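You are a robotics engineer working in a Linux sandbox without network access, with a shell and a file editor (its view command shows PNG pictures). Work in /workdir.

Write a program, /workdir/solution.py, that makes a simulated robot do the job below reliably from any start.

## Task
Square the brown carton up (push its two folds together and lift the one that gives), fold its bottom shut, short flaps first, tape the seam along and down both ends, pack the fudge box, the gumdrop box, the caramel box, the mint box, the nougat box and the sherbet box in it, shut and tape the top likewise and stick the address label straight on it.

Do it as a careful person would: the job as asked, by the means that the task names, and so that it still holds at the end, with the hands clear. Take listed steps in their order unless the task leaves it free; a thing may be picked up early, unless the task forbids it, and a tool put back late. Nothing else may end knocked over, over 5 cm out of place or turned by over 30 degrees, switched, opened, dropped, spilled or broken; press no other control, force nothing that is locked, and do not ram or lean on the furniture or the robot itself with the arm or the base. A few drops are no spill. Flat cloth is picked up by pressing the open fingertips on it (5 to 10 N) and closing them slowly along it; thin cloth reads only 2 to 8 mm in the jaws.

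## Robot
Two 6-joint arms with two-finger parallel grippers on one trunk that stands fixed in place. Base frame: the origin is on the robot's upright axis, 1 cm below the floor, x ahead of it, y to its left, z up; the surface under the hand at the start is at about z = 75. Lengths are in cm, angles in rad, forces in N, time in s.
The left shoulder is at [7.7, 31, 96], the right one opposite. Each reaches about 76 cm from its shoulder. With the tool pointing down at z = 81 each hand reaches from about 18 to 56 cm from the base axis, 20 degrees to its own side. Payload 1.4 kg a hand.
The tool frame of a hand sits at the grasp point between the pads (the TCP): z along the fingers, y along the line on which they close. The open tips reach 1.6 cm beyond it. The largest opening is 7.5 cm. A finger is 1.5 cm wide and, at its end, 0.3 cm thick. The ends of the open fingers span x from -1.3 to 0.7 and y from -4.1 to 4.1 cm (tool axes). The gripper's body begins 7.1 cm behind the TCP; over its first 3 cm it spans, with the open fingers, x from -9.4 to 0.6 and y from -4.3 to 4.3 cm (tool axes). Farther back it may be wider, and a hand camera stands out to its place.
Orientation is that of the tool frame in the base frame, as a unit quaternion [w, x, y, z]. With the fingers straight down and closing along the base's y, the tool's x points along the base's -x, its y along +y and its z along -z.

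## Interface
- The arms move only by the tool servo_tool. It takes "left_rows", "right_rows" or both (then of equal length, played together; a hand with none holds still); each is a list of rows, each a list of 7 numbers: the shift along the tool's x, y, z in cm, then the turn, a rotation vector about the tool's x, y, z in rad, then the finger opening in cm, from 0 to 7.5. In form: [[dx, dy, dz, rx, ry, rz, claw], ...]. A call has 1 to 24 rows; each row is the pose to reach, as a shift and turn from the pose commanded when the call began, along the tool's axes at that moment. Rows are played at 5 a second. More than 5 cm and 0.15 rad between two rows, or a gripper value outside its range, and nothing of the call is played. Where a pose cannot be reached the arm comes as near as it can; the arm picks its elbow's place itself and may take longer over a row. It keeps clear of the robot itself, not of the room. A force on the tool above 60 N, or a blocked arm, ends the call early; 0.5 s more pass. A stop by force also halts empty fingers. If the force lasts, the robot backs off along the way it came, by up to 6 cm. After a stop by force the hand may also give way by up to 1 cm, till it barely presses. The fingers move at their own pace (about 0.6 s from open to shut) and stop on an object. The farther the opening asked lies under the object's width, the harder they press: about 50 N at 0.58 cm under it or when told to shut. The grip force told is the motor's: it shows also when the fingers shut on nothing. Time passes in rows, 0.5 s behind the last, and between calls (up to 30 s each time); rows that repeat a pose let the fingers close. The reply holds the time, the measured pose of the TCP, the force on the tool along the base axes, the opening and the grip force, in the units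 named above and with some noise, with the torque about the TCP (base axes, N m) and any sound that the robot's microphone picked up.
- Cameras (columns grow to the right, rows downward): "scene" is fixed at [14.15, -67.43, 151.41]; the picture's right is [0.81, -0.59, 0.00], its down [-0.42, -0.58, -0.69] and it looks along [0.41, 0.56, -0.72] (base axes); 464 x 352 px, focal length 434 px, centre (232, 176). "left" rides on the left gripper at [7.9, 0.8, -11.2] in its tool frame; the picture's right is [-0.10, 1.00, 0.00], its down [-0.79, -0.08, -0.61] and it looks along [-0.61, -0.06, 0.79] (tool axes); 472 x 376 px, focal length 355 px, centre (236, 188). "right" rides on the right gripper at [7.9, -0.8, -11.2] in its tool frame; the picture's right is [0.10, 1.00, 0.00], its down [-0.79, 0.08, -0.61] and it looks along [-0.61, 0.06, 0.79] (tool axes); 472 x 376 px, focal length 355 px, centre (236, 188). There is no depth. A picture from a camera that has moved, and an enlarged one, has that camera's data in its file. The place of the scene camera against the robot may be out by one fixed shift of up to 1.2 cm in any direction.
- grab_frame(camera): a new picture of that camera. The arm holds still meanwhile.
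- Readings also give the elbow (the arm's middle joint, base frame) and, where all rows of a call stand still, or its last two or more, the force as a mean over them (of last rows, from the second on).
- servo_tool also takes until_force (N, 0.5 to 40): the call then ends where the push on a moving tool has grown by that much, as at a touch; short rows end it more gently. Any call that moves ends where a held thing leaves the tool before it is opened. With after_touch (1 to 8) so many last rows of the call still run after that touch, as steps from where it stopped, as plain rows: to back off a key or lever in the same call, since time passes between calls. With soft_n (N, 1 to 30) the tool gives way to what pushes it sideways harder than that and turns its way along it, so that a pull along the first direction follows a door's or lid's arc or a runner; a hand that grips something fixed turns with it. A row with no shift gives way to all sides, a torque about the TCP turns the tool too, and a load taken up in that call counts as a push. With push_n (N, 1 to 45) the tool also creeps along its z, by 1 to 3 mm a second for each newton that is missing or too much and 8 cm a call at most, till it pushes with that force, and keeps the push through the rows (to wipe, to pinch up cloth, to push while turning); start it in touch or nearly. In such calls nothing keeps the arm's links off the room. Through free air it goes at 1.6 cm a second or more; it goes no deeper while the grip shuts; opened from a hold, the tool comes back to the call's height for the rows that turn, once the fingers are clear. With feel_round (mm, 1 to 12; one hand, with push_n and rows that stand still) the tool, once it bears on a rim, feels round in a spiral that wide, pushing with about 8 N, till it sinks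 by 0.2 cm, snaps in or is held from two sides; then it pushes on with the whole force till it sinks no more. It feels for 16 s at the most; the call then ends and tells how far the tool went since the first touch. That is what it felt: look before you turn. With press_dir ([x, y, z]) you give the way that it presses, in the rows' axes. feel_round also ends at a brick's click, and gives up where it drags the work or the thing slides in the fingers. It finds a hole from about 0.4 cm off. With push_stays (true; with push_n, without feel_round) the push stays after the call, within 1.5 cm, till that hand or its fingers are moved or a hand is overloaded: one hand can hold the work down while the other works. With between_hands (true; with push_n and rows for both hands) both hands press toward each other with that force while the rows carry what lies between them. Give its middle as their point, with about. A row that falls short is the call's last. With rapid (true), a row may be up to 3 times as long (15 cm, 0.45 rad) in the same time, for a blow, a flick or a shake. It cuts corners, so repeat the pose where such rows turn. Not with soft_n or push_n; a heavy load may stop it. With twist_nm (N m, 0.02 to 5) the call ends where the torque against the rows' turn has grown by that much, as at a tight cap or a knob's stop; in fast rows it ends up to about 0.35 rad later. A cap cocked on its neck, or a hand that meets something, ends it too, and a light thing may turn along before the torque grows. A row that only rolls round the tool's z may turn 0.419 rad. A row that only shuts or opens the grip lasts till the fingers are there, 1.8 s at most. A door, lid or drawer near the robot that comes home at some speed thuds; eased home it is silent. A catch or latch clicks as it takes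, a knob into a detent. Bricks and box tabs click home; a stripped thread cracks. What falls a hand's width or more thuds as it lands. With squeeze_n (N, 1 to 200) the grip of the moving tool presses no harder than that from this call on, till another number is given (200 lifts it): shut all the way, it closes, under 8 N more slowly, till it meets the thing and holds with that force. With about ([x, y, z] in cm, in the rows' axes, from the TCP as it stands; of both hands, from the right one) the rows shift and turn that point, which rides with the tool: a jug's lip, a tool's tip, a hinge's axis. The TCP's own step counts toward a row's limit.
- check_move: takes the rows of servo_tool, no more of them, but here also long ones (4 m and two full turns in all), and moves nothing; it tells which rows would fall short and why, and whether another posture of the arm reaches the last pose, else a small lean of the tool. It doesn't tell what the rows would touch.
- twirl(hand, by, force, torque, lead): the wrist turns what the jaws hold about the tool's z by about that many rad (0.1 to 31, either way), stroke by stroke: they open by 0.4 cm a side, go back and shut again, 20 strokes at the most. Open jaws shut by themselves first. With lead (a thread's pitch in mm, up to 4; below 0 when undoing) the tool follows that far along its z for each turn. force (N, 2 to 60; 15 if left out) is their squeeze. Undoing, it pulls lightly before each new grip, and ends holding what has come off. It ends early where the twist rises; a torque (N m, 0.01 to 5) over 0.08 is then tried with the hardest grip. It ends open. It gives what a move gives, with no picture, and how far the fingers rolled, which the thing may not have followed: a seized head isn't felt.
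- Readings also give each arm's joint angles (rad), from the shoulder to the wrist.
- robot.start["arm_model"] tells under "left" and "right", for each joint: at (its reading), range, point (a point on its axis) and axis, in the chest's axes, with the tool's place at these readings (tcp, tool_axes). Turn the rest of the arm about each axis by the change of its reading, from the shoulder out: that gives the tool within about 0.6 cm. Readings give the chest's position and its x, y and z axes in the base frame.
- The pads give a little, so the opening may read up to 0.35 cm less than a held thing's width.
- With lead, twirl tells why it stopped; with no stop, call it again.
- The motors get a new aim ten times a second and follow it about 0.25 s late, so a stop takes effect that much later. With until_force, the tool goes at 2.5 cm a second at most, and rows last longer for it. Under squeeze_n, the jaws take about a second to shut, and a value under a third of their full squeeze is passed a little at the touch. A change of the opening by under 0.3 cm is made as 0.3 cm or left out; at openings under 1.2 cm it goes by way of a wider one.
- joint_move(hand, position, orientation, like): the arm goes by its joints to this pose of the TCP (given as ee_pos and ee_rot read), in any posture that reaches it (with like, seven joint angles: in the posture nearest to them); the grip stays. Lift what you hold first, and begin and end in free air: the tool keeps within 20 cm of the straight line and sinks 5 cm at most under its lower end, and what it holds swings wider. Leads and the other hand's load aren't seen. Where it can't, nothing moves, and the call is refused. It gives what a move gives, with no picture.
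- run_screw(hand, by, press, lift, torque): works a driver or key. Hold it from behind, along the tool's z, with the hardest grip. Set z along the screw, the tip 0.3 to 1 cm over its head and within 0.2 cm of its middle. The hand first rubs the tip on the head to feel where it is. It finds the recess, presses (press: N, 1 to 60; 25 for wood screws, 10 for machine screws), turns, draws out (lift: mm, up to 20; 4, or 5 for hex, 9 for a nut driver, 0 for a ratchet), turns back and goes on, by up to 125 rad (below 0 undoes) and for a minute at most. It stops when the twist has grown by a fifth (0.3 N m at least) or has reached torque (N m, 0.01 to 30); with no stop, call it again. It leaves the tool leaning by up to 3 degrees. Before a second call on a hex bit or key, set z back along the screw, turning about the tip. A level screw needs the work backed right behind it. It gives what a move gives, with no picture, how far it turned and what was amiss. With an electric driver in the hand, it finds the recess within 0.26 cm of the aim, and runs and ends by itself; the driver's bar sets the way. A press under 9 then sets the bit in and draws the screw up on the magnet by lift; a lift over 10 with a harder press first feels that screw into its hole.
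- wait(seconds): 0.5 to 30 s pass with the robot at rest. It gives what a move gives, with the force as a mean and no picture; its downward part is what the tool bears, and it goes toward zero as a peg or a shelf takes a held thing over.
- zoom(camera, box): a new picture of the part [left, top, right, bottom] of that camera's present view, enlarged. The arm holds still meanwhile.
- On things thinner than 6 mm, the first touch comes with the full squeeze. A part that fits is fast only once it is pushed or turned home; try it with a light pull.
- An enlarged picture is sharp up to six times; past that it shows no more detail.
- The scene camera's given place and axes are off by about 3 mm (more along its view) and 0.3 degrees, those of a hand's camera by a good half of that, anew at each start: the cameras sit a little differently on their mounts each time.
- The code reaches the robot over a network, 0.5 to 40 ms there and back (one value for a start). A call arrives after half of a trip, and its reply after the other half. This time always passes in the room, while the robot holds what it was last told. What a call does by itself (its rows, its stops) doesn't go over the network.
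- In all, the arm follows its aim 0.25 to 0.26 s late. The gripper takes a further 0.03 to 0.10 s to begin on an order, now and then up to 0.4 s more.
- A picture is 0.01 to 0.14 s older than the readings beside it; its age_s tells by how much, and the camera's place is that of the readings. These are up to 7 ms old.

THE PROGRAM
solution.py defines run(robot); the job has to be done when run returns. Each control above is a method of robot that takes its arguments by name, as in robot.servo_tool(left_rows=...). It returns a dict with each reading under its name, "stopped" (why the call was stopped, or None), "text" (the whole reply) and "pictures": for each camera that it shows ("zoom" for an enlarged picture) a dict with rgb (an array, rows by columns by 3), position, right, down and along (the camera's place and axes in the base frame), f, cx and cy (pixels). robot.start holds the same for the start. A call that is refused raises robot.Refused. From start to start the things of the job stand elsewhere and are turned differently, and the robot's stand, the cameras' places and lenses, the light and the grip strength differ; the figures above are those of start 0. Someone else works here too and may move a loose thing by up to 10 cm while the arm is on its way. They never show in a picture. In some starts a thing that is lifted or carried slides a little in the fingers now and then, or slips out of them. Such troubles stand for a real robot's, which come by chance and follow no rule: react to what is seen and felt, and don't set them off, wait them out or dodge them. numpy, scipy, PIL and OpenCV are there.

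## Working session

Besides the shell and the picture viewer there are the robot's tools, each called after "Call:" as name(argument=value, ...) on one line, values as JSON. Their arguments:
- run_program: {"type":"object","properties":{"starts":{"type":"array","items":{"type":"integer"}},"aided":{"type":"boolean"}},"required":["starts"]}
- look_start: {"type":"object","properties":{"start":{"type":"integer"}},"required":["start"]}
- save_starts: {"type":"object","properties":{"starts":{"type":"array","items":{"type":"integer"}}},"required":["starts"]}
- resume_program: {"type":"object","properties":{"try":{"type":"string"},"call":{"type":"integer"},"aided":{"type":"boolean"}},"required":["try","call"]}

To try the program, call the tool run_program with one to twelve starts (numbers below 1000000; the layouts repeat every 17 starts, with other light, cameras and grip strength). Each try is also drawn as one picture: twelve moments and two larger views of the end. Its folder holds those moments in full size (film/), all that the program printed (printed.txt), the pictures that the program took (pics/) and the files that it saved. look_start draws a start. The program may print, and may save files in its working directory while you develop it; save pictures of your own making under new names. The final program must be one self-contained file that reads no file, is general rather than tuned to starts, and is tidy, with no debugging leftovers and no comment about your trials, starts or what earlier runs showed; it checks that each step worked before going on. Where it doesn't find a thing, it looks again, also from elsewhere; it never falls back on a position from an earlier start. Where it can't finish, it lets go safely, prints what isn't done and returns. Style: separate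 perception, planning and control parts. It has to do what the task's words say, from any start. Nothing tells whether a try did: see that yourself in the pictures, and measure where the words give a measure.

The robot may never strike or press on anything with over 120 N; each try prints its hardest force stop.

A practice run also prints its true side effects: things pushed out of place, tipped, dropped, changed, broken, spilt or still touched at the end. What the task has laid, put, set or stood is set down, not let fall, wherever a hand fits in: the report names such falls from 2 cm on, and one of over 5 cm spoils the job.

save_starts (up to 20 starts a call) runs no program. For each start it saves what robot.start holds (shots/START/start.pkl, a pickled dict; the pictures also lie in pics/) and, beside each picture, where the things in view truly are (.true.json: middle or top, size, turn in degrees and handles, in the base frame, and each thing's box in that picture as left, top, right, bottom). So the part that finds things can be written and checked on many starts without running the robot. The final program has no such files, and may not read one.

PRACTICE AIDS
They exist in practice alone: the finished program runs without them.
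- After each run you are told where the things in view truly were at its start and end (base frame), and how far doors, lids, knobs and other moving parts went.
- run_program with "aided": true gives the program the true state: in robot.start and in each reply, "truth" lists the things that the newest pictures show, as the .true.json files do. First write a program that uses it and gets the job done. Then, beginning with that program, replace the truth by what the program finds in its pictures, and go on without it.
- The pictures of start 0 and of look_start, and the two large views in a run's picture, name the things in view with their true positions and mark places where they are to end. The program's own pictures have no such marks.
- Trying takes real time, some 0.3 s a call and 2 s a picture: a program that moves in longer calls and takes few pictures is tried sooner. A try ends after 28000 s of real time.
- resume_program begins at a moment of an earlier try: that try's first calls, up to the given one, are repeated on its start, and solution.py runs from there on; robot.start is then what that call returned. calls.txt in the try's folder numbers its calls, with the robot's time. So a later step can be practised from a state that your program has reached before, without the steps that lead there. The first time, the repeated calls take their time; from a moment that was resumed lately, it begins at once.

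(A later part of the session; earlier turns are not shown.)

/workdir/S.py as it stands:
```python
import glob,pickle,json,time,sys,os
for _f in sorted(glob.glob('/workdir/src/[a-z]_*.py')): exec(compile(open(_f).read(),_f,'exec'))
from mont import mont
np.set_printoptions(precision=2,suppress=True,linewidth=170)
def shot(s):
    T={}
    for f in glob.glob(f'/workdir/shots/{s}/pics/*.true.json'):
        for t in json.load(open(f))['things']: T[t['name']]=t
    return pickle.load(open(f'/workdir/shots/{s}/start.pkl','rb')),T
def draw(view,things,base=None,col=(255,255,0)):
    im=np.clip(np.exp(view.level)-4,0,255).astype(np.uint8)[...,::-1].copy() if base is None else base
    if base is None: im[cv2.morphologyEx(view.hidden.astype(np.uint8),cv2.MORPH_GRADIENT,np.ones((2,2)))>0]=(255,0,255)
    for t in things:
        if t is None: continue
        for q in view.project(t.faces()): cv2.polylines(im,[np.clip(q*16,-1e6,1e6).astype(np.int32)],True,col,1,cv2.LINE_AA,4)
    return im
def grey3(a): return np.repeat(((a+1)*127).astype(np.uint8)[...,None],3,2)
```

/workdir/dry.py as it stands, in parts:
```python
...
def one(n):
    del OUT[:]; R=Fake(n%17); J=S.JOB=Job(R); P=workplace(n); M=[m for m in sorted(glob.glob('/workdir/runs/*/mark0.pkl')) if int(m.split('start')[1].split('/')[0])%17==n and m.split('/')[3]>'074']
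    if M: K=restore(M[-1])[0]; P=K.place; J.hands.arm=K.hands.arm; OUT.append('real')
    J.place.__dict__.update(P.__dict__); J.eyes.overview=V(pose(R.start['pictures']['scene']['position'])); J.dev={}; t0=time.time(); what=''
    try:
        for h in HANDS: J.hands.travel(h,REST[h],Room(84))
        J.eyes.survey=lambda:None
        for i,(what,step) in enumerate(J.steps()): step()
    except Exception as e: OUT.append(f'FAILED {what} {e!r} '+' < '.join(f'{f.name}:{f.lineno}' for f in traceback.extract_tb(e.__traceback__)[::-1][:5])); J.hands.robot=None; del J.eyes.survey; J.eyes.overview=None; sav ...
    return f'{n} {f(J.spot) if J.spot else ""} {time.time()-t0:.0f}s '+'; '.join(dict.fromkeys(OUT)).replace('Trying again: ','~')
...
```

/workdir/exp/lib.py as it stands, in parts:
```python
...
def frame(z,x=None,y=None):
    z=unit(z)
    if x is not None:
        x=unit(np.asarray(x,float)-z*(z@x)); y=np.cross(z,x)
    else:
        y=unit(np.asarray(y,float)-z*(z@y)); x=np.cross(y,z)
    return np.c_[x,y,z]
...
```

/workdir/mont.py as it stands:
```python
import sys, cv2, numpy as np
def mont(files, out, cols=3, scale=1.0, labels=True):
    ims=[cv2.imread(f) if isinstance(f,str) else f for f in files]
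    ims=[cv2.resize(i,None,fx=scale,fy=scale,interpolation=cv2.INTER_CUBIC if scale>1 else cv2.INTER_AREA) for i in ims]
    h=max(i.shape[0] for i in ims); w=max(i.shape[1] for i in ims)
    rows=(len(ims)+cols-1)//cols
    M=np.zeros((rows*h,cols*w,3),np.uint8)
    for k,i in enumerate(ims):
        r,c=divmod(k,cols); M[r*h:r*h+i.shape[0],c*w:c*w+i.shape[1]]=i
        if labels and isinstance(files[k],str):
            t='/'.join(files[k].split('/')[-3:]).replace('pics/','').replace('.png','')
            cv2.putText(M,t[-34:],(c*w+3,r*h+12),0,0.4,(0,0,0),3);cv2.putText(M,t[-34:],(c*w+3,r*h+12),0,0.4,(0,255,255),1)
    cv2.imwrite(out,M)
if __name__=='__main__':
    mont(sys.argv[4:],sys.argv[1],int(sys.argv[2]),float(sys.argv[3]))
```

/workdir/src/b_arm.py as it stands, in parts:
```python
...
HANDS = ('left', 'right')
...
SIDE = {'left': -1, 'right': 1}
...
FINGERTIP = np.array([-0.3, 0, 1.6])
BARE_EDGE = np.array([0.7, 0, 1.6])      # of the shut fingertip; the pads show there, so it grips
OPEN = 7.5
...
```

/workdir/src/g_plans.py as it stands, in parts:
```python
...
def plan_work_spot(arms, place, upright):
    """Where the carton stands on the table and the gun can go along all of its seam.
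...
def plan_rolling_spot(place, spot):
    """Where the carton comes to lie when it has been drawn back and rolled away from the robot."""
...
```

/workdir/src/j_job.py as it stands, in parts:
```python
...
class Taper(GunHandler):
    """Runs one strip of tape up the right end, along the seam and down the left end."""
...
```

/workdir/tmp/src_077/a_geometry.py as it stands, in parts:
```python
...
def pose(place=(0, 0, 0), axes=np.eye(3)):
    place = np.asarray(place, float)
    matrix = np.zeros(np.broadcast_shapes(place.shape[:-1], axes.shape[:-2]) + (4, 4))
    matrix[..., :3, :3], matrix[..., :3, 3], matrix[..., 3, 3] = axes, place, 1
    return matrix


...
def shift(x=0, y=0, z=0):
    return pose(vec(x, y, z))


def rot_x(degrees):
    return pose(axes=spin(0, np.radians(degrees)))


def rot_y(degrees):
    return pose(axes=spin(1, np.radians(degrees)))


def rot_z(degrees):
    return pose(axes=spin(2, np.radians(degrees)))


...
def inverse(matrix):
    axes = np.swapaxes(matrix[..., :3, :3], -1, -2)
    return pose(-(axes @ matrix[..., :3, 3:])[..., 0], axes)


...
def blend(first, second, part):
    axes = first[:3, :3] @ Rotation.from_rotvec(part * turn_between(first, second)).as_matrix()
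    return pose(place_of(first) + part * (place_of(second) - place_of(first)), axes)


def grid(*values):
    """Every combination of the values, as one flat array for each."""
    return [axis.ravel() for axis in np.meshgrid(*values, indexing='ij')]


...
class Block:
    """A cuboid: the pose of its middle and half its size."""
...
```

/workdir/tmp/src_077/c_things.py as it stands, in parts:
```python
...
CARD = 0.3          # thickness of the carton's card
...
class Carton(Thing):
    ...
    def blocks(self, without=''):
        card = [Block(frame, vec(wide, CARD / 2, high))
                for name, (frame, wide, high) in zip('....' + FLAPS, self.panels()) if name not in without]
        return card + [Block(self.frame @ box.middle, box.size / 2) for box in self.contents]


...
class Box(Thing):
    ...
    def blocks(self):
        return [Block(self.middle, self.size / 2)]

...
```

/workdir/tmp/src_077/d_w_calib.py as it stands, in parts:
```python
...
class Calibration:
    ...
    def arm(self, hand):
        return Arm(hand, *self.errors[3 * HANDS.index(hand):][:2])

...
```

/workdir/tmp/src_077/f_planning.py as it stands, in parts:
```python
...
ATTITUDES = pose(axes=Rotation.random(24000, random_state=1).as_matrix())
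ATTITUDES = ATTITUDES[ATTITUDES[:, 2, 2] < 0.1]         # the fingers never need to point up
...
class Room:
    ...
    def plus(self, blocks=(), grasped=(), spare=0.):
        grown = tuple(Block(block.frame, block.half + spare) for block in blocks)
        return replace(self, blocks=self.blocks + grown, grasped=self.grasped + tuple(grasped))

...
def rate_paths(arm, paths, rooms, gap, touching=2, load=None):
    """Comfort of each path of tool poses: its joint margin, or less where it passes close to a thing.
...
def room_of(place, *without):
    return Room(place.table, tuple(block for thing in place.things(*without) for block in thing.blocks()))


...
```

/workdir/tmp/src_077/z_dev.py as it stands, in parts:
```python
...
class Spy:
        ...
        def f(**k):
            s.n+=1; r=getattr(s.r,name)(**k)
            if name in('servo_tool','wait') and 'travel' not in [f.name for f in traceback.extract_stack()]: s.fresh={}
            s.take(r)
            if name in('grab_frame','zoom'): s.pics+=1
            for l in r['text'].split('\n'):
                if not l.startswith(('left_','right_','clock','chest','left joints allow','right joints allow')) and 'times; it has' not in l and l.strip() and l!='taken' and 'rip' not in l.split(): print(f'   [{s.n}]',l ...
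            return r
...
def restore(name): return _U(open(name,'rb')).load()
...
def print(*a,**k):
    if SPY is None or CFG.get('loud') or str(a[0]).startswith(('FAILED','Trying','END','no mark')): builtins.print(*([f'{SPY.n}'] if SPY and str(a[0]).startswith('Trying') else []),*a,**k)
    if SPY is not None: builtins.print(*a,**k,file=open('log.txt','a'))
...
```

```bash
cd /workdir && cat src/e_find.py
```

```text
# =============================================================================================
# Perception: finding the things
# =============================================================================================

def like_tint(view, tint, tolerance, palest=0.5, deepest=2.):
    """Likeness to a colour whose tint may be off sideways by the tolerance, and paler or deeper."""
    depth = view.tint @ (tint / (tint @ tint))
    off = np.abs(view.tint @ (unit(tint)[::-1] * [1, -1]))
    return 2 * np.minimum.reduce([ramp(depth, palest - 0.25, palest + 0.25), ramp(depth, deepest + 0.3, deepest - 0.3),
                                  ramp(off, 1.5 * tolerance, 0.5 * tolerance)]) - 1


def sight_carton(view):
    """Dark pixels, as in the carton's inside or on the robot, have no tint to go by, and a deep brown may be tape."""
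    likeness = np.maximum(like_tint(view, view.brown, 0.13), np.minimum(like_tint(view, view.brown, 0.3, 1.5, 4), 0))
    return Sighting(view, likeness * ramp(view.light, 3.6, 4.1))


def patches(mask, least):
    """Pixel lists of the mask's connected patches, largest first."""
    count, labels, stats, _ = cv2.connectedComponentsWithStats(mask.astype(np.uint8))
    order = 1 + np.argsort(-stats[1:, cv2.CC_STAT_AREA])
    return [np.argwhere(labels == label)[:, ::-1] for label in order[:8] if stats[label, cv2.CC_STAT_AREA] >= least]


def find_flat_carton(view, table):
    """The brown patch at table height, in front of the robot, that is most like the flat carton."""
    sighting, fits = sight_carton(view), []
    for patch in patches(cv2.erode(sighting.likeness, np.ones((5, 5))) > 0.5, 300)[:4]:
        x, y, _ = np.median(view.on_level(patch, table), 0)
        if 15 < x < 70 and abs(y) < 45:
            fits.append(search(Carton(x, y, table, -90), dict(x=4, y=6, yaw=15), [sighting], rounds=8))
    if fits:
        carton = refine(max(fits, key=lambda fit: fit[1])[0], dict(x=2, y=2, yaw=3, table=1), [sighting])
        match, visible = agreement(carton, sighting)
        if match > 0.9 and visible > 0.5:
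            return carton
    return None


def carton_spread(expected, given, wider):
    """By how much each measure may be off. Once a fit has failed, every flap is in doubt."""
    spread = dict(x=1.5, y=1.5, yaw=4, corner=0.05 if expected.other_end_shut else 3.5)
    if not expected.lying:
        spread.update({name: 2 * wider for name in FLAPS if wider > 1 or (name in 'NF' and getattr(expected, name) < 15)})
    return {name: sigma * wider for name, sigma in {**spread, **given}.items()}


def fit_carton(expected, spread, sightings):
    """The carton that fits the sightings best, or None if they contradict even that one's outline."""
    carton, _ = search(expected, spread, sightings, rounds=6 + 2 * len(spread))
    carton = refine(carton, {name: min(sigma, 0.5 if name in ('x', 'y') else 2) for name, sigma in spread.items()}, sightings)
    match, visible = np.transpose([agreement(carton, sighting) for sighting in sightings])
    against, telling = np.sum([misfit(carton, sighting) for sighting in sightings], 0)
    if visible.sum() < 0.3 or match @ visible < 0.75 * visible.sum() or against > 0.09 * telling:
        return None
    return replace(carton, N=min(carton.N, 90), F=min(carton.F, 90))


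def like_hue(view, hue, least=0.3, tolerance=22):
    """From 0 to 1. Before the carton an orange has to be deep, as its brown is a pale orange."""
    off = np.abs(wrap(np.degrees(np.arctan2(view.tint[..., 1], view.tint[..., 0])) - hue))
    near_brown = view.may_be_carton & (like_tint(view, view.brown, 0.11, deepest=1.6) > 0)
    return ramp(off, tolerance + 7, tolerance - 7) * ramp(norm(view.tint), 0.4 * least, 1.6 * least) * ~near_brown


def best_contrast(guesses, views, images, inside, outside):
    """The guess for which the images, over all views, are highest at `inside` against `outside`."""
    points = apply(guesses.frame, np.vstack([inside, outside])).astype(np.float32)
    total, count = np.zeros((2, len(points)))
    for view, image in zip(views, images):
        pixels = view.project(points)
        values = np.where(view.shows(pixels), view.sample(np.where(view.hidden, np.nan, image), pixels), np.nan)
        steps = np.clip(values[:, :len(inside)] - values[:, len(inside):], -1, 1)
        total, count = total + np.nansum(steps, 1), count + np.isfinite(steps).sum(1)
    contrast = total / (count + 0.25 * len(inside) * np.sqrt(len(views)))
    return guesses.moved_to(guesses.frame[contrast.argmax()]), contrast.max()


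def best_views(thing, views, most=5):
    """The views that show the thing whole and largest."""
    corners = thing.faces().reshape(-1, 3)

    def worth(view):
        pixels = view.project(corners)
        share = (view.shows(pixels) & ~view.sample(view.hidden, pixels)).mean()
        return (share - 0.55) * min(10., view.focal / norm(place_of(view.frame) - thing.place))

    return [view for view in sorted(views, key=worth)[::-1][:most] if worth(view) > 0]


def fit_seed(seed, spread, views, likeness):
    """Fit a roughly found thing; gives it and its score, or None if the pictures do not bear it out."""
    sightings = [Sighting(view, likeness(view)) for view in best_views(seed, views)]
    if not sightings:
        return None, 0
    thing, score = search(seed, spread, sightings)
    thing = refine(thing, {name: 3 if name == 'yaw' else sigma / 3 for name, sigma in spread.items()}, sightings)
    if np.median([agreement(thing, sighting)[0] for sighting in sightings]) < 0.7:
        return None, 0
    return thing, score


def around(thing, reach, step, yaws):
    """Guesses within reach of a thing."""
    offsets = np.arange(-reach, reach + 0.1, step)
    x, y, yaw = grid(thing.x + offsets, thing.y + offsets, thing.yaw + np.asarray(yaws))
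    return replace(thing, x=x, y=y, yaw=yaw)


def ring(radius, height, count=8):
    angles = np.arange(count) * 360 / count
    return vec(radius * cos(angles), radius * sin(angles), height)


def like_box(view, name, place):
    """Likeness to the box's two colours or, less so, to its white; the print on it is filled in."""
    _, hue, band_hue = BOXES[name]
    table_light = np.percentile(view.sample(view.light, view.project(place + ring(7.5, 0, 24))), 60)
    white = ramp(view.light - table_light, 0.03, 0.13) * (norm(view.tint) < 0.25)
    likeness = np.maximum.reduce([like_hue(view, hue), like_hue(view, band_hue), 0.7 * white])
    size = int(0.5 * view.focal / norm(place_of(view.frame) - place)) * 2 + 1
    return 2 * cv2.morphologyEx(likeness, cv2.MORPH_CLOSE, cv2.getStructuringElement(cv2.MORPH_ELLIPSE, (size, size))) - 1


def find_box(name, expected, reach, views, others):
    """The named box within reach of where it is expected, but not on one of the other things."""
    shape, hue, _ = BOXES[name]
    guesses = around(expected, reach, 1, [0])
    free = np.all([block.distance(guesses.place + UP) > 1.2 for thing in others for block in thing.blocks()], 0)
    if not free.any():
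        return None
    guesses = replace(guesses, x=guesses.x[free], y=guesses.y[free], yaw=expected.yaw)
    seed, contrast = best_contrast(guesses, views, [like_hue(view, hue) for view in views],
                                   np.vstack([ring(1.3, 2), ring(2.6, 1.5)]), ring(6.5, 2, 16))
    if contrast < 0.1:
        return None
    best, best_score = None, 0
    for order in ((0, 1, 2), (0, 2, 1), (1, 2, 0)):
        box, score = fit_seed(replace(seed, scale=1., shape=tuple(shape[index] for index in order)),
                              dict(x=1.2, y=1.2, yaw=50, scale=0.05), views,
                              lambda view: like_box(view, name, seed.place))
        if score > 1.1 * best_score:
            best, best_score = box, score
    return best


def like_gun(view):
    return 2 * like_hue(view, RED, 0.25, 29) - 1


def find_gun(expected, reach, views):
    along = np.arange(1, 12, 1.5)
    inside = np.vstack([vec(along, 0, 3.5), Gun.ROLL + ring(2.5, 5.4)])
    outside = np.vstack([vec(along, 4 * (-1) ** np.arange(8), 3.5), Gun.ROLL + ring(5, 5.4)])
    seed, contrast = best_contrast(around(expected, reach, 1.5, range(-60, 61, 8)), views,
                                   [like_gun(view) / 2 for view in views], inside, outside)
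    if contrast < 0.35:
        return None
    return fit_seed(seed, dict(x=1, y=1.5, yaw=5), views, like_gun)[0]


def like_paper(view, label):
    light = cv2.morphologyEx(view.level.min(-1), cv2.MORPH_CLOSE, np.ones((5, 5)))
    spots = view.project(label.point(*grid(np.arange(-5, 6), np.arange(-3, 4), label.height)))
    white = np.percentile(view.sample(light, spots), 85)
    return 2 * ramp(light, white - 0.3, white - 0.05) * ramp(norm(view.tint), 0.35, 0.2) - 1


def find_label(expected, reach, views):
    """The white label against the dark top of its feeder."""
    along, across = grid([-2, 0.3, 2.6, 4.8], [-1, 1])
    inside = np.vstack([vec(along, 3 * across, expected.height), vec(4.8, [-2.5, 0, 2.5], expected.height),
                        vec(-4.8, [-3, 3], expected.height)])
    outside = np.vstack([vec(along, 4.8 * across, expected.height), vec(7, [-2.5, 0, 2.5, -4.8, 4.8], expected.height)])
    seed, contrast = best_contrast(around(expected, reach, 1.2, range(-60, 61, 10)), views,
                                   [view.light for view in views], inside, outside)
    if contrast < 0.4:
        return None
    return fit_seed(seed, dict(x=1, y=1, yaw=6, height=0.2), views, lambda view: like_paper(view, seed))[0]


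def find_laid_label(expected, views):
    return fit_seed(expected, dict(x=1.2, y=1.2, yaw=6, bent=0.1 + expected.bent / 3), views,
                    lambda view: like_paper(view, expected))[0]


def tape_depths(carton, views):
    """How much deeper the brown is on the seam's line than beside it: up the right end, along the top, down the left.

    Glare can wash it out, so the clearest view counts. It is NaN where no view shows it.
    """
    downs = np.array([3.5, 2.5, 1.5])
    points = np.vstack([vec(carton.end, 0, carton.top - downs), vec(np.linspace(10.5, -10.5, 8), 0, carton.top),
                        vec(-carton.end, 0, carton.top - downs[::-1])])
    normals = np.repeat([X, UP, -X], (3, 8, 3), 0) @ carton.frame[:3, :3].T
    points = apply(carton.frame, points[:, None] + vec(0, [-1, -0.6, 0.6, 1, -6, -5, 5, 6], 0))
    depths = np.full(len(points), np.nan)
    for view in views:
        pixels = view.project(points)
        depth = view.sample(view.tint, pixels) @ unit(view.brown)
        shown = (view.shows(pixels) & ~view.sample(view.hidden, pixels) & (depth > 0.15)).all(1)
        shown &= (unit(place_of(view.frame) - points[:, 0]) * normals).sum(1) > 0.4
        depths = np.fmax(depths, np.where(shown, depth[:, :4].mean(1) - depth[:, 4:].mean(1), np.nan))
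    return depths


def find_edge(start, yaw, distances, length, views):
    """A straight line on the table where it gets darker, going outward from `start` in the direction `yaw`."""
    distance, turn = grid(distances, range(-16, 17, 2))
    guesses = Thing(start[0] + distance * cos(yaw), start[1] + distance * sin(yaw), start[2], yaw + turn)
    along = np.linspace(-length / 2, length / 2, 24)
    return best_contrast(guesses, views, [4 * view.level[..., 1] for view in views],
                         vec(-0.8, along, 0), vec(0.8, along, 0))[0]
```

```bash
cd /workdir && cat src/d_vision.py; ./lg 077:6 | tail -60
```

```text
# =============================================================================================
# Perception: fitting models to pictures
# =============================================================================================

CARTON_TINT = np.array([0.20, -0.33])


def ramp(value, low, high):
    return np.clip((value - low) / (high - low), 0, 1)


class View:
    """A picture, its camera's pose, and where the robot may be in the way.

    A tint is (log red/green, log blue/green): shading hardly changes it.
    """

    def __init__(self, picture, frame):
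        self.frame, self.focal = frame, picture['f']
        self.centre = np.array([picture['cx'], picture['cy']]) - 0.5
        self.level = np.log(cv2.GaussianBlur(picture['rgb'].astype(np.float32), (0, 0), 0.8) + 4)
        self.light = self.level.max(-1)
        self.tint = self.level[..., ::2] - self.level[..., 1:2]
        self.size = np.array(self.light.shape[::-1])
        self.hidden = np.zeros(self.light.shape, bool)
        self.may_be_carton = ~self.hidden
        self.grey, self.brown, self.table_light = np.zeros(2), CARTON_TINT, np.median(self.light)

    def rays(self, pixels):
        """Unit directions in the camera's frame."""
        slope = (pixels - self.centre) / self.focal
        return unit(vec(slope[..., 0], slope[..., 1], 1))

    def pixels(self, seen):
        """Pixels of points given in the camera's frame."""
        return seen[..., :2] / np.maximum(seen[..., 2:], 0.1) * self.focal + self.centre

    def project(self, points):
        return self.pixels(apply(inverse(self.frame), points))

    def on_level(self, pixels, height):
        rays = self.rays(pixels) @ self.frame[:3, :3].T
        return place_of(self.frame) + rays * (height - self.frame[2, 3]) / np.minimum(rays[..., 2:], -1e-3)

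    def shows(self, pixels):
        return ((pixels >= 0) & (pixels <= self.size - 1)).all(-1)

    def sample(self, image, pixels):
        index = np.clip(np.rint(pixels), 0, self.size - 1).astype(int)
        return image[index[..., 1], index[..., 0]]

    def lattice(self, step=1):
        return np.dstack(np.meshgrid(np.arange(0, self.size[0], step), np.arange(0, self.size[1], step)))

    def hide(self, middles, radii):
        mask = self.hidden.astype(np.uint8)
        for seen, radius in zip(apply(inverse(self.frame), middles), radii):
            if seen[2] > 2 * radius:
                size = self.focal * radius * norm(seen) / seen[2] ** 2
                cv2.circle(mask, np.rint(self.pixels(seen)).astype(int).tolist(), int(size), 1, -1)
        self.hidden = mask > 0

    def beside(self, carton):
        """Make the view ready for a search for other things, which a carton that is not flat may hide."""
        seen = apply(inverse(self.frame), carton.faces())
        mask = beyond_outline(seen, self.rays(self.lattice()).reshape(-1, 3)) < 1 / norm(seen).mean()
        self.may_be_carton = mask.reshape(self.hidden.shape)
        self.hidden = self.hidden | (self.may_be_carton & (carton.corner > 8))
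        return self


def beyond_outline(faces, rays):
    """By what angle each ray misses the outline of the faces (negative within it), in a camera's frame."""
    sides = unit(np.cross(faces, np.roll(faces, -1, -2)))
    sides *= -np.sign((sides * faces.mean(-2, keepdims=True)).sum(-1, keepdims=True))
    misses = sides.astype(np.float32).reshape(-1, 3) @ rays.astype(np.float32).T
    return misses.reshape(*sides.shape[:-1], -1).max(-2).min(-2)


def covered(faces, points):
    """Which points lie behind one of the rectangular faces, in a camera's frame."""
    origin = faces[..., 0, :]
    first, second = faces[..., 1, :] - origin, faces[..., 3, :] - origin
    axes = np.stack([np.cross(first, second), first / norm(first)[..., None] ** 2,
                     second / norm(second)[..., None] ** 2]).astype(np.float32)
    offsets = (axes * origin).sum(-1, keepdims=True).astype(np.float32)
    along = axes @ np.swapaxes(points, -1, -2).astype(np.float32)
    part = offsets[0] / (along[0] + 1e-9)
    within = (np.abs(part * along[1:] - offsets[1:] - 0.5) < 0.5).all(0)
    return (within & (part > 0) & (part < 1 - 0.6 / norm(points)[..., None, :])).any(-2)


class Sighting:
    """What one view says about one thing.

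    `likeness` gives for each pixel how much it looks like the thing: from -1, over 0 where the
    picture cannot tell, to 1.
    """

    def __init__(self, view, likeness):
        self.view = view
        self.likeness = np.where(view.hidden, np.maximum(likeness, 0), likeness).astype(np.float32)

    def attend(self, points, slack):
        """Prepare to score guesses that lie within `slack` of the points."""
        view = self.view
        self.density = view.focal / norm(points.mean(0) - place_of(view.frame))
        pixels = view.project(points)
        low = np.clip(pixels.min(0) - slack * self.density, 0, view.size - 1)
        high = np.clip(pixels.max(0) + slack * self.density, low + 1, view.size)
        step = max(1., np.sqrt(np.prod(high - low) / 1500))
        spots = np.stack(grid(np.arange(low[0], high[0], step), np.arange(low[1], high[1], step)), -1)
        spots += np.random.default_rng(0).uniform(-0.5, 0.5, spots.shape) * step
        self.rays = view.rays(spots)
        self.gains = view.sample(cv2.GaussianBlur(self.likeness, (0, 0), step / 4), spots) * (step / self.density) ** 2
        slopes = [cv2.Sobel(view.level, cv2.CV_32F, *order, scale=1 / 8) for order in ((1, 0), (0, 1))]
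        reach = max(1, int(0.2 * self.density))
        self.edges = np.stack([cv2.GaussianBlur(
            cv2.dilate(ramp(np.abs(slopes[0] * np.float32(cos(angle)) + slopes[1] * np.float32(sin(angle))).max(-1),
                            0.015, 0.06) * ~view.hidden, np.ones((2 * reach + 1,) * 2)), (0, 0), reach)
            for angle in range(0, 180, 30)]) - 0.3 * ~view.hidden

    def score(self, faces):
        """For each guess: the area of likeness that it covers, and the length of edges that it explains."""
        seen = apply(inverse(self.view.frame), faces)
        area = (beyond_outline(seen, self.rays) < 0) @ self.gains
        starts = seen.reshape(len(seen), -1, 1, 3)
        runs = np.roll(seen, -1, -2).reshape(starts.shape) - starts
        points = starts + runs * np.linspace(0.1, 0.9, 5)[:, None]
        pixels = self.view.pixels(points)
        ways = pixels[:, :, 3:4] - pixels[:, :, 2:3]
        bins = np.rint(np.arctan2(ways[..., 0], -ways[..., 1]) * 6 / np.pi).astype(int) % 6
        index = np.clip(np.rint(pixels), 0, self.view.size - 1).astype(int)
        shown = self.view.shows(pixels) & ~covered(seen, points.reshape(len(seen), -1, 3)).reshape(pixels.shape[:-1])
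        length = (self.edges[bins, index[..., 1], index[..., 0]] * shown * norm(ways)).sum((1, 2)) / self.density
        return area + 0.3 * length

    def contour(self, near=None, most=250):
        """Rays along the border of what looks like the thing, where nothing hides it."""
        inside = (self.likeness > 0).astype(np.uint8)
        inside = cv2.morphologyEx(inside, cv2.MORPH_OPEN, np.ones((3, 3)))
        border = (inside > cv2.erode(inside, np.ones((3, 3)))) & (cv2.erode(self.likeness, np.ones((5, 5))) < -0.4)
        pixels = np.argwhere(border & ~self.view.hidden)[:, ::-1]
        smooth = cv2.GaussianBlur(self.likeness, (0, 0), 1.)
        slope = np.stack([self.view.sample(cv2.Sobel(smooth, cv2.CV_32F, *order, scale=1 / 8), pixels)
                          for order in ((1, 0), (0, 1))], -1)
        depth = np.clip(self.view.sample(smooth, pixels) / (norm(slope) + 1e-6), -2, 2)
        rays = self.view.rays(pixels - depth[:, None] * unit(slope))
        if near is not None:
            faces, slack = near
            seen = apply(inverse(self.view.frame), faces)
            rays = rays[np.abs(beyond_outline(seen, rays)) * norm(seen).mean() < slack]
        return rays[::len(rays) // most + 1]


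def varied(thing, names, values):
    return replace(thing, **dict(zip(names, np.moveaxis(values, -1, 0))))


def search(thing, spread, sightings, rounds=12, crowd=120):
    """Vary the fields named in `spread` until the thing fits the sightings; gives it and its score."""
    names, sigma = list(spread), np.array(list(spread.values()), float)
    start = np.array([getattr(thing, name) for name in names], float)
    for sighting in sightings:
        sighting.attend(thing.faces().reshape(-1, 3), 3 + 2 * spread.get('x', 0))

    def scores(guesses):
        faces = varied(thing, names, guesses).faces()
        return sum(sighting.score(faces) for sighting in sightings) - 0.1 * norm((guesses - start) / sigma) ** 2

    dice = np.random.default_rng(0)
    guesses = np.vstack([start, start + sigma * dice.normal(size=(3 * crowd, len(names)))])
    values = scores(guesses)
    for reach in np.geomspace(0.7, 0.06, rounds):
        best = np.argsort(-values)[:crowd // 8]
        steps = dice.standard_t(2, size=(crowd, len(names))) * (dice.random((crowd, len(names))) < 0.5)
        first, second, third = guesses[dice.choice(best, (3, crowd))]
        fresh = first + 0.5 * (second - third) * dice.random((crowd, 1)) + 0.6 * reach * sigma * steps
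        fresh = np.clip(fresh, start - 3 * sigma, start + 3 * sigma)
        guesses, values = np.vstack([guesses[best], fresh]), np.r_[values[best], scores(fresh)]
    return varied(thing, names, guesses[values.argmax()]), values.max()


def refine(thing, spread, sightings):
    """Lay the outline of a nearly placed thing onto its contours."""
    names, sigma = list(spread), np.array(list(spread.values()), float)
    start = np.array([getattr(thing, name) for name in names], float)
    contours = [(inverse(sighting.view.frame), sighting.contour((thing.faces(), 1.))) for sighting in sightings]

    def misses(steps):
        faces = varied(thing, names, start + sigma * steps).faces()
        seen = [apply(camera, faces) for camera, _ in contours]
        return np.concatenate([beyond_outline(faces, rays) * norm(faces).mean() / 0.15
                               for faces, (_, rays) in zip(seen, contours)])

    return varied(thing, names, start + sigma * robust_fit(misses, len(names)))


def robust_fit(misses, count, scales=(2, 1, 1, 1)):
    """Gauss-Newton steps for values of unit spread; misses far beyond the present scale count little."""
    values = np.zeros(count)
    for scale in scales:
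        miss = misses(values)
        slopes = np.stack([misses(values + 0.01 * step) - miss for step in np.eye(count)], -1) / 0.01
        weighted = slopes.T * 0.2 / (scale ** 2 + miss ** 2)
        values = values - np.linalg.solve(weighted @ slopes + np.eye(count), weighted @ miss + values)
    return values


def agreement(thing, sighting):
    """The share of the thing's visible outline that looks like it, and the share of it that is visible."""
    view, corners = sighting.view, thing.faces().reshape(-1, 3)
    pixels = np.clip(view.project(corners), -view.size, 2 * view.size)
    spots = np.stack(grid(*np.linspace(pixels.min(0), pixels.max(0), 40).T), -1)
    spots = spots[beyond_outline(apply(inverse(view.frame), thing.faces()), view.rays(spots)) < 0]
    likeness = view.sample(sighting.likeness, spots) * view.shows(spots)
    return (likeness > 0).sum() / max(1, (likeness != 0).sum()), (likeness != 0).sum() / max(1, len(spots))


def misfit(thing, sighting):
    """Beside the outline, how many pixels contradict it (unlike the thing inside, or like it outside), and how many tell."""
    view, likeness = sighting.view, sighting.likeness[::3, ::3]
    seen = apply(inverse(view.frame), thing.faces())
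    inside = beyond_outline(seen, view.rays(view.lattice(3)).reshape(-1, 3)).reshape(likeness.shape) < 0
    inside = cv2.morphologyEx(inside.astype(np.uint8), cv2.MORPH_CLOSE, np.ones((5, 5)))
    depth = np.subtract(*(cv2.distanceTransform(mask, cv2.DIST_L2, 3) for mask in (inside, 1 - inside)))
    likeness = likeness * (np.abs(np.abs(depth) * 3 * np.percentile(norm(seen), 20) / view.focal - 1.4) < 0.7)
    return (likeness * np.sign(depth) < -0.5).sum(), (np.abs(likeness) > 0.5).sum()


489 . take_gun:9 | r tip 22.6 -50.6 0.6 lag -0.3 0.2 -0.4 F -0 1 1 g7.5
491 . take_gun:13 | r tip 22.2 -50.3 9.7 lag 1.1 0.8 2.3 F -0 -0 -6 g2.2
494 start gun centre [-0. -0.1 -0.6] handle [ 6. -0.1 -0.8] roller [18.2 -0.4 -5.4] T(47.4,-3.4,-42) t0 c89 bb90 fb90 rb93
497 . hold_down:5 | l tip -7.5 0.1 26.1 lag 0.0 -0.1 -0.7 F -0 -0 -0 g7.5
498 . hold_down:8 | l tip -8.9 0.0 18.9 lag -4.0 -0.5 -5.8 F -1 1 20 g7.5
499 [15.6 -5.7 98. ] [15.6 -0.2 -6.5]
500 [14.6 -5.7 98. ] [14.5 -0.2 -6.6]
501 [13.6 -5.7 98. -5.5] [13.2 -0.1 -6.5]
502 [13.6 -0.5 98. -5.5 -1. ] [13.2 0.1 -0.8]
503 [13.6 1.2 98. -2.5 -1. ] [10.5 -0.3 2.1]
504 [10.5 1.2 98. -0.7 9. ] [ 9.2 -0.5 0.8]
505 [ 6.2 1.2 98. -1. 9. ] [6.3 0.4 0.8]
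506 [ 2. 1.2 98. -1. 9. ] [2. 0.2 0.8]
507 . lift_off:2 | l tip -8.7 -0.0 19.1 lag 1.2 0.0 -0.3 F -5 -1 5 g7.5
508 . draw_back:4 | l tip -9.3 0.0 22.1 lag 0.1 -0.0 1.0 F 1 0 -1 g7.5
509 half gun centre [-0.3 -0.1 -0.4] handle [ 5.7 -0.1 -0.7] roller [1.9 0.3 0.8] T(47.4,-3.3,-42) t0 c89 bb90 fb90 lb93 rb93
512 . hold_down:5 | l tip -8.0 6.7 23.0 lag 0.1 0.1 -0.6 F 0 1 1 g0.0
513 . hold_down:8 | l tip -8.0 7.2 18.7 lag -4.2 0.9 -9.2 F 1 1 20 g0.0
514 [-1.4 1.2 85. -1. 9. ] [-2.1 0.2 0.8]
515 [-4.9 1.2 72. -1. 9. ] [-5.4 0.2 0.8]
516 [-8.3 1.2 59. -1. 9. ] [-9.3 -0.1 0.7]
517 [-11.8 1.2 46. -1. 9. ] [-12.8 0.1 0.5]
518 [-14.1 1.2 46. ] [-14. -0.2 1. ]
519 [-14.1 -2.4 46. ] [-14.3 0.4 -2. ]
520 [-13.6 -2.4 46. 5.5 0.5] [-12.2 -0.8 -2. ]
521 [-13.6 -5.4 47. 5.5 1. ] [-11.1 -1.5 -5. ]
[522] heard: snap
522 [-13.6 -6.4 55. 5.5 0.5] [-11.3 -0.5 -6.4]
523 [-16.6 -6.4 55. ] [-16.4 0.7 -6.5]
524 [-17.6 7. 70. ] [-17.6 0.8 6.3]
525 . lift_off:2 | l tip -8.1 6.6 19.2 lag 0.1 0.2 -0.3 F 1 1 -0 g0.0
526 . draw_back:4 | l tip -8.6 7.2 22.0 lag 0.0 0.2 1.1 F 0 -0 -1 g0.0
527 end gun centre [-0.1 -0.1 -0.2] handle [ 5.9 -0.2 -0.4] roller [-17.6 0.8 6.3] T(49.9,-4.0,-34) t0 c89 bb90 fb90 lb93
531 . lay_gun:3 | r tip 22.1 -50.6 0.7 lag -0.1 0.2 -0.3 F -1 0 0 g2.2
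533 . lay_gun:6 | r tip 21.7 -50.4 8.7 lag 0.4 -0.1 0.8 F -1 0 -2 g6.0
538 see(50.1,-4.1,-34) c89 N90 R96 F90 L97 | T(49.9,-4.0,-34) t0 c89 bb90 fb90 lb93 rb93
tape [nan nan nan 53. 46. 35. 42. 38. 34. 29. 36. 43. 41. 42.]
#7 tape the botto @543 6s
547 . roll_over:12 | l tip -12.2 -5.1 14.8 lag 4.4 -0.0 6.6 F -15 1 1 g0.0 | r tip 11.9 -5.1 12.9 lag -6.4 0.6 1.5 F 9 -1 -1 g0.0
551 . roll_over:13 | l tip -12.8 11.1 14.2 lag 3.4 -1.4 4.1 F -16 1 1 g0.0 | r tip 9.4 2.2 13.0 lag -9.2 1.3 -0.5 F 11 -8 -2 g0.0
552 . roll_over:15 | l tip -15.2 4.8 12.8 lag -0.2 -0.2 0.2 F 3 3 -1 g0.0 | r tip 15.2 4.6 13.3 lag 0.2 -0.1 -0.4 F -2 -3 0 g0.0
557 see(57.6,5.6,-55) c89 | T(57.0,5.4,-55) t0 c89 
#8 lay the carton @557 1s
561 . tip_upright:11 | l tip 1.0 -4.7 20.6 lag 0.2 0.4 1.3 F -1 -1 -2 g6.0
562 . tip_upright:13 | l tip 1.2 -5.1 20.4 lag 0.0 -0.2 -0.2 F 1 1 0 g2.0
566 . tip_upright:15 | l tip -14.1 -2.2 16.1 lag -0.0 0.1 -0.6 F -1 -2 1 g0.0
568 . unpinch:3 | l tip 1.0 8.6 19.3 lag 0.2 0.1 1.0 F -2 -1 -2 g4.5
573 see(60.8,10.5,-76) c89 N4 F24 | T(60.2,10.5,-77) t0 c89 
577 . tip_upright:11 | l tip 1.1 -4.9 20.3 lag 0.1 0.6 1.5 F 1 -1 -2 g6.0
578 . tip_upright:13 | l tip 1.1 -5.3 19.8 lag 0.1 -0.0 0.3 F 3 3 -1 g2.0
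582 . tip_upright:15 | l tip -8.3 -11.5 16.1 lag -0.1 0.0 -0.7 F -0 -1 1 g0.0
584 . unpinch:3 | l tip 1.0 8.5 19.4 lag 0.3 0.2 0.9 F -2 -0 -2 g4.5
589 see(63.7,10.1,-94) c89 N6 F48 | T(63.2,9.8,-93) t0 c89 
593 . tip_upright:11 | l tip 1.2 -4.8 20.5 lag -0.0 0.5 1.3 F 0 -1 -2 g6.0
594 . tip_upright:13 | l tip 1.2 -5.5 19.4 lag 0.0 0.2 0.7 F 2 1 -0 g2.0
598 . tip_upright:15 | l tip -4.7 -16.4 16.1 lag -0.1 0.1 -0.6 F 0 -1 0 g0.0
600 . unpinch:3 | l tip 1.0 8.6 19.3 lag 0.3 0.1 0.9 F -0 -1 -1 g4.5
605 see(67.0,8.7,-95) c89 N2 F54 | T(66.1,8.7,-95) t0 c89 
FAILED stand it on its bottom 605 Trouble('it did not work in several tries') until:1987 < shape:1992 < stand_on_bottom:2373 < run:2839
606 end T(66.1,8.7,-95) t0 c89 
```

```bash
cd /workdir && grep -h -A1 "roll_over" runs/07*/log.txt /dev/null | cut -c1-200; grep -l roll_over runs/*/log.txt; for d in runs/077*; do echo $d $(grep '^#' $d/log.txt | tail -1) $(grep FAILED $d/log.txt | cut -c1-120); done
```

```text
   547 . roll_over:12 | l tip -12.2 -5.1 14.8 lag 4.4 -0.0 6.6 F -15 1 1 g0.0 | r tip 11.9 -5.1 12.9 lag -6.4 0.6 1.5 F 9 -1 -1 g0.0
   551 . roll_over:13 | l tip -12.8 11.1 14.2 lag 3.4 -1.4 4.1 F -16 1 1 g0.0 | r tip 9.4 2.2 13.0 lag -9.2 1.3 -0.5 F 11 -8 -2 g0.0
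   552 . roll_over:15 | l tip -15.2 4.8 12.8 lag -0.2 -0.2 0.2 F 3 3 -1 g0.0 | r tip 15.2 4.6 13.3 lag 0.2 -0.1 -0.4 F -2 -3 0 g0.0
  557 see(57.6,5.6,-55) c89  | T(57.0,5.4,-55) t0 c89 
runs/077_start6/log.txt
runs/077_start0 #1 lay the tape g @82 2s FAILED make room for the carton 193 NoWay('there is no way to push the box nearer') plan_nudge:1481 < nudge_box:2096 < f
runs/077_start10 #1 lay the tape g @79 2s FAILED make room for the carton 298 Trouble('it did not work in several tries') until:1987 < gather_boxes:2129 < run:283
runs/077_start11 #2 make room for @186 18s FAILED square the carton up 233 Trouble('it did not work in several tries') until:1987 < shape:1992 < square_up:2336 < r
runs/077_start12 #1 lay the tape g @84 3s FAILED make room for the carton 269 Trouble('a move was cut short (stopped in row 1 (left hand): the held thing left the
runs/077_start14 #5 fold the short @403 7s FAILED fold the long bottom flaps 469 Trouble('a move was cut short (stopped in row 8 (left hand): the held thing left t
runs/077_start15 #6 fold the long @299 4s FAILED tape the bottom 497 Trouble('it did not work in several tries') until:1987 < shape:1992 < tape:2601 < run:2839
runs/077_start16 #5 fold the short @298 6s FAILED fold the long bottom flaps 356 Trouble('a move was cut short (stopped in row 10 (left hand): the held thing left
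runs/077_start2 #5 fold the short @271 5s FAILED fold the long bottom flaps 314 Trouble('it did not work in several tries') until:1987 < shape:1992 < fold_long_fl
runs/077_start6 #8 lay the carton @557 1s FAILED stand it on its bottom 605 Trouble('it did not work in several tries') until:1987 < shape:1992 < stand_on_bottom:
runs/077_start7 #6 fold the long @358 8s FAILED tape the bottom 533 NoWay('there is no way to put a fingertip there') best_of:1082 < plan_touch:1192 < tape_secon
runs/077_start8 #5 fold the short @328 12s FAILED fold the long bottom flaps 395 Trouble('a move was cut short (stopped in row 11 (left hand): the held thing left
runs/077_start9 #0 look over the @61 25s FAILED lay the tape gun ready 160 Trouble("a goal is out of the right arm's reach") travel:1721 < take_gun:2193 < <lambd
```

```bash
cd /workdir && export PYTHONPATH=$PYTHONPATH:. OMP_NUM_THREADS=1 OPENBLAS_NUM_THREADS=1 && cat > tmp/dry_more.py <<'E'
_ro=Taper.roller
def _roller(s):
    r=_ro(s)
    if r[0]>10: r[0]=13.5 if len(s.dev.setdefault('n',[]))%9<5 else 10
    return r
def _roller(s):
    r=_ro(s); fr=sys._getframe(1)
    if fr.f_code.co_name=='tape_first_half': r[0]=11 if 'edge' in fr.f_locals else 13.5
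    return r
Taper.roller=_roller
E
cat tmp/g2.py | head -30; cat > tmp/r1.py <<'E'
from tmp.g2 import *
import S
def places():
    for n in range(17):
        M=[m for m in sorted(glob.glob('/workdir/runs/*/mark0.pkl')) if int(m.split('start')[1].split('/')[0])%17==n and m.split('/')[3]>'074']
        if M: yield n,restore(M[-1])[0]
for n,J in places():
    P=J.place; spot=plan_work_spot(J.hands.arm,P,False); c=replace(spot,N=90,F=90,L=90,R=90); goal=plan_rolling_spot(P,spot); P.boxes={}
    room=room_of(P,P.carton,P.gun); out=[]
    first, last = c.frame @ shift(y=c.width / 2 + CARD), goal.frame @ shift(y=-c.top / 2)
    stages = [(0, 0, 0), (10, 0, 0), (10, 1, 0), *((tilt, 1, 0) for tilt in (28, 44, 60, 75, 90))]
    for hand in HANDS:
      for cap in (0,45,60,90):
        force=-SIDE[hand]*X
        edge,back,facing=(force@ATTITUDES[:,:3,:3]).T
        A=ATTITUDES[(edge>0.45)&(facing>0.3)&(np.abs(back)<0.3)]
        paths=[];rooms=[]
        for tilt,part,lift in stages:
            m=blend(first,last,part)@rot_x(-tilt)@inverse(first)
            paths.append(m@c.frame@shift(SIDE[hand]*c.end,-4,14)@rot_x(max(0,tilt-cap))@A@pose(-BARE_EDGE))
            rooms.append(room.plus(Block(m@b.frame,b.half) for b in c.blocks()))
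        cf=rate_paths(J.hands.arm[hand],np.stack(paths,1),rooms,0,4)
        out.append(f'{hand[0]}{cap}:{cf.max():.2f}/{np.isfinite(cf).sum()}')
    print(n,f(spot),f(goal),*out)
E
python tmp/r1.py
```

```text
from tmp.g1 import *
EDGE={0:29,12:18,3:24,11:16,14:32,2:17,8:16,10:29,16:25}
def workplace(s):
    T=layout(s); t=T['brown carton']; zt=t['foot_top_z'][0]; F=lambda n:pose(T[n]['centre'])@rot_z(T[n]['yaw'])
    c=Carton(0,0,zt,0).moved_to(F('brown carton')@shift(8.5)); e=EDGE.get(s,c.x-18)
    g=Gun(0,0,zt,0).moved_to(F('red tape gun')@shift(-15.35,-1.69)) if 'red tape gun' in T else Gun(c.x-13,c.y-42,zt,5)
    B={n:Box(*T[n+' box']['centre'][:2],zt,T[n+' box']['yaw']+90,shape=tuple(np.array(T[n+' box']['size'])[[1,0,2]])) for n in BOXES if n+' box' in T}
    return Workplace(c,g,Label(0,0,zt,0).moved_to(F('address label')@rot_z(90)),Board(e+(46 if s==3 else 49),c.y+6,zt,0),B,[Thing(e,0,zt,180),Thing(0,max(41,c.y+62),zt,90),Thing(0,c.y-63,zt,-90)])
ARMS={h:Arm(h) for h in HANDS}; f=lambda t:'(%.0f,%.0f,%.0f)'%(t.x,t.y,t.yaw)
if __name__=='__main__':
  for s in range(17):
    P=workplace(s); t0=time.time(); sp=plan_work_spot(ARMS['right'],P); P.gun=plan_gun_rest(ARMS['right'],P,sp); q=plan_squaring_spot(P,sp); room=room_of(P,P.carton,*P.boxes.values()); o=[]
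    for h in HANDS:
        try: o+=[plan_fold_pitch(ARMS[h],h,[P.carton,q],[0],room),plan_fold_pitch(ARMS[h],h,[q],[0,45,90]+[135]*(h=='right'),room)]
        except Trouble: o+=[None]
    ly=replace(q.moved_to(q.frame@shift(-8.5)),corner=90)
    for bend in (0,15,30,45):
        try:
            h,T=plan_pinch(ARMS,'F',standing_up(ly,sp,bend),room,.015); L=inverse(ly.flap_frame('F',-bend))@T[0]; o+=['b%d %s s%.0f sl%.0f m%.2f'%(bend,h[0],L[0,3],np.degrees(np.arcsin(L[0,2])),ARMS[h].solve(T)[1].min())]
            if len(o)>5: break
        except Trouble: pass
    print(s,f(sp),'gun',f(P.gun),'flat',f(P.carton),f(q),*o,round(time.time()-t0))
0 (45,-17,-49) (49,-10,-65) l0:-inf/0 l45:-inf/0 l60:-inf/0 l90:-inf/0 r0:0.35/30 r45:0.31/14 r60:0.15/5 r90:-inf/0
1 (44,-14,-44) (49,-8,-60) l0:-inf/0 l45:-inf/0 l60:-inf/0 l90:-inf/0 r0:0.35/27 r45:0.24/12 r60:0.07/1 r90:-inf/0
2 (41,-5,-40) (49,2,-60) l0:-inf/0 l45:-inf/0 l60:-inf/0 l90:-inf/0 r0:0.35/52 r45:0.28/14 r60:-inf/0 r90:-inf/0
3 (42,-6,-40) (49,0,-60) l0:-inf/0 l45:-inf/0 l60:-inf/0 l90:-inf/0 r0:0.35/47 r45:0.31/18 r60:0.20/3 r90:-inf/0
4 (42,-6,-40) (49,0,-60) l0:-inf/0 l45:-inf/0 l60:-inf/0 l90:-inf/0 r0:0.35/47 r45:0.26/18 r60:0.17/4 r90:-inf/0
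5 (42,-6,-42) (49,0,-60) l0:-inf/0 l45:-inf/0 l60:-inf/0 l90:-inf/0 r0:0.35/53 r45:0.30/18 r60:0.18/2 r90:-inf/0
6 (42,-6,-39) (49,0,-55) l0:-inf/0 l45:-inf/0 l60:-inf/0 l90:-inf/0 r0:0.35/40 r45:0.23/13 r60:0.04/2 r90:-inf/0
7 (42,-6,-40) (49,0,-60) l0:-inf/0 l45:-inf/0 l60:-inf/0 l90:-inf/0 r0:0.35/45 r45:0.26/16 r60:0.09/2 r90:-inf/0
8 (42,-6,-40) (49,0,-60) l0:-inf/0 l45:-inf/0 l60:-inf/0 l90:-inf/0 r0:0.35/44 r45:0.21/14 r60:0.11/1 r90:-inf/0
9 (46,-10,-42) (49,-2,-60) l0:-inf/0 l45:-inf/0 l60:-inf/0 l90:-inf/0 r0:0.35/32 r45:0.35/18 r60:0.16/7 r90:-inf/0
10 (44,-12,-45) (49,-6,-65) l0:-inf/0 l45:-inf/0 l60:-inf/0 l90:-inf/0 r0:0.35/34 r45:0.28/16 r60:0.13/5 r90:-inf/0
11 (41,-6,-42) (49,0,-70) l0:-inf/0 l45:-inf/0 l60:-inf/0 l90:-inf/0 r0:0.35/58 r45:0.28/37 r60:0.19/18 r90:-inf/0
12 (42,-6,-40) (49,0,-60) l0:-inf/0 l45:-inf/0 l60:-inf/0 l90:-inf/0 r0:0.35/38 r45:0.24/17 r60:0.05/4 r90:-inf/0
14 (45,-11,-43) (49,-4,-60) l0:-inf/0 l45:-inf/0 l60:-inf/0 l90:-inf/0 r0:0.35/31 r45:0.26/14 r60:0.13/3 r90:-inf/0
15 (41,-6,-42) (49,0,-60) l0:-inf/0 l45:-inf/0 l60:-inf/0 l90:-inf/0 r0:0.35/45 r45:0.27/17 r60:0.11/2 r90:-inf/0
16 (43,-6,-38) (49,0,-55) l0:-inf/0 l45:-inf/0 l60:-inf/0 l90:-inf/0 r0:0.35/38 r45:0.22/14 r60:0.10/2 r90:-inf/0
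```

```bash
cd /workdir && export PYTHONPATH=$PYTHONPATH:. OMP_NUM_THREADS=1 OPENBLAS_NUM_THREADS=1 && cat > tmp/r2.py <<'E'
from tmp.g2 import *
import S
def places(L=range(17)):
    for n in L:
        M=[m for m in sorted(glob.glob('/workdir/runs/*/mark0.pkl')) if int(m.split('start')[1].split('/')[0])%17==n and m.split('/')[3]>'074']
        if M: yield n,restore(M[-1])[0]
if __name__=='__main__':
  for n,J in places([0,2,6,9,11,14]):
    P=J.place; spot=plan_work_spot(J.hands.arm,P,False); c=replace(spot,N=90,F=90,L=90,R=90); goal=plan_rolling_spot(P,spot); P.boxes={}
    room=room_of(P,P.carton,P.gun); out=[]
    first, last = c.frame @ shift(y=c.width / 2 + CARD), goal.frame @ shift(y=-c.top / 2)
    stages = [(0, 0, 0), (10, 0, 0), (10, 1, 0), *((tilt, 1, 0) for tilt in (28, 44, 60, 75, 90))]
    for hand in HANDS:
      s=SIDE[hand]
      for cap in (0,60,90):
        lean,pitch,azi,flip=grid([25,32,40,48],np.arange(-60,91,10),np.arange(0,91,15),[0,180])
        A=rot_x(azi)@rot_y(s*lean)@shift(-s*OPEN/2)@rot_z(90)@rot_y(180-pitch)@rot_z(flip)@pose(-FINGERTIP)
        paths=[];rooms=[]
        for tilt,part,lift in stages:
            m=blend(first,last,part)@rot_x(-tilt)@inverse(first)
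            paths.append(m@c.frame@shift(s*c.end,-5.5,15.5)@rot_x(max(0,tilt-cap))@A)
            rooms.append(room.plus(Block(m@b.frame,b.half) for b in c.blocks()))
        cf=rate_paths(J.hands.arm[hand],np.stack(paths,1),rooms,OPEN,4); i=cf.argmax()
        out.append(f'{hand[0]}{cap}:{cf.max():.2f}/{np.isfinite(cf).sum()} {lean[i]},{pitch[i]},{azi[i]},{flip[i]} |')
    print(n,f(spot),f(goal),*out)
E
python tmp/r2.py
```

```text
0 (45,-17,-49) (49,-10,-65) l0:0.35/141 32,0,0,0 | l60:0.35/79 48,0,30,0 | l90:0.25/18 48,10,30,180 | r0:0.30/37 25,20,15,0 | r60:0.06/3 48,90,0,0 | r90:-inf/0 25,-60,0,0 |
2 (41,-5,-40) (49,2,-60) l0:0.35/139 32,0,0,0 | l60:0.35/58 48,-10,45,0 | l90:0.20/7 48,10,30,0 | r0:0.33/38 32,0,45,0 | r60:-inf/0 25,-60,0,0 | r90:-inf/0 25,-60,0,0 |
6 (42,-6,-39) (49,0,-55) l0:0.35/155 32,0,15,0 | l60:0.35/80 40,-10,45,0 | l90:0.27/20 48,0,30,0 | r0:0.33/36 32,0,45,0 | r60:-inf/0 25,-60,0,0 | r90:-inf/0 25,-60,0,0 |
9 (46,-10,-42) (49,-2,-60) l0:0.35/153 32,0,0,0 | l60:0.35/101 32,10,30,0 | l90:0.34/31 48,20,15,0 | r0:0.30/40 25,20,15,0 | r60:0.09/7 48,70,15,0 | r90:-inf/0 25,-60,0,0 |
11 (41,-6,-42) (49,0,-70) l0:0.35/128 40,-20,15,0 | l60:0.34/34 48,10,30,0 | l90:-inf/0 25,-60,0,0 | r0:0.35/55 32,10,30,0 | r60:-inf/0 25,-60,0,0 | r90:-inf/0 25,-60,0,0 |
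14 (45,-11,-43) (49,-4,-60) l0:0.35/146 32,0,0,0 | l60:0.35/86 40,-10,45,0 | l90:0.33/23 48,10,30,0 | r0:0.29/34 25,20,15,0 | r60:0.06/5 48,90,0,0 | r90:-inf/0 25,-60,0,0 |
```

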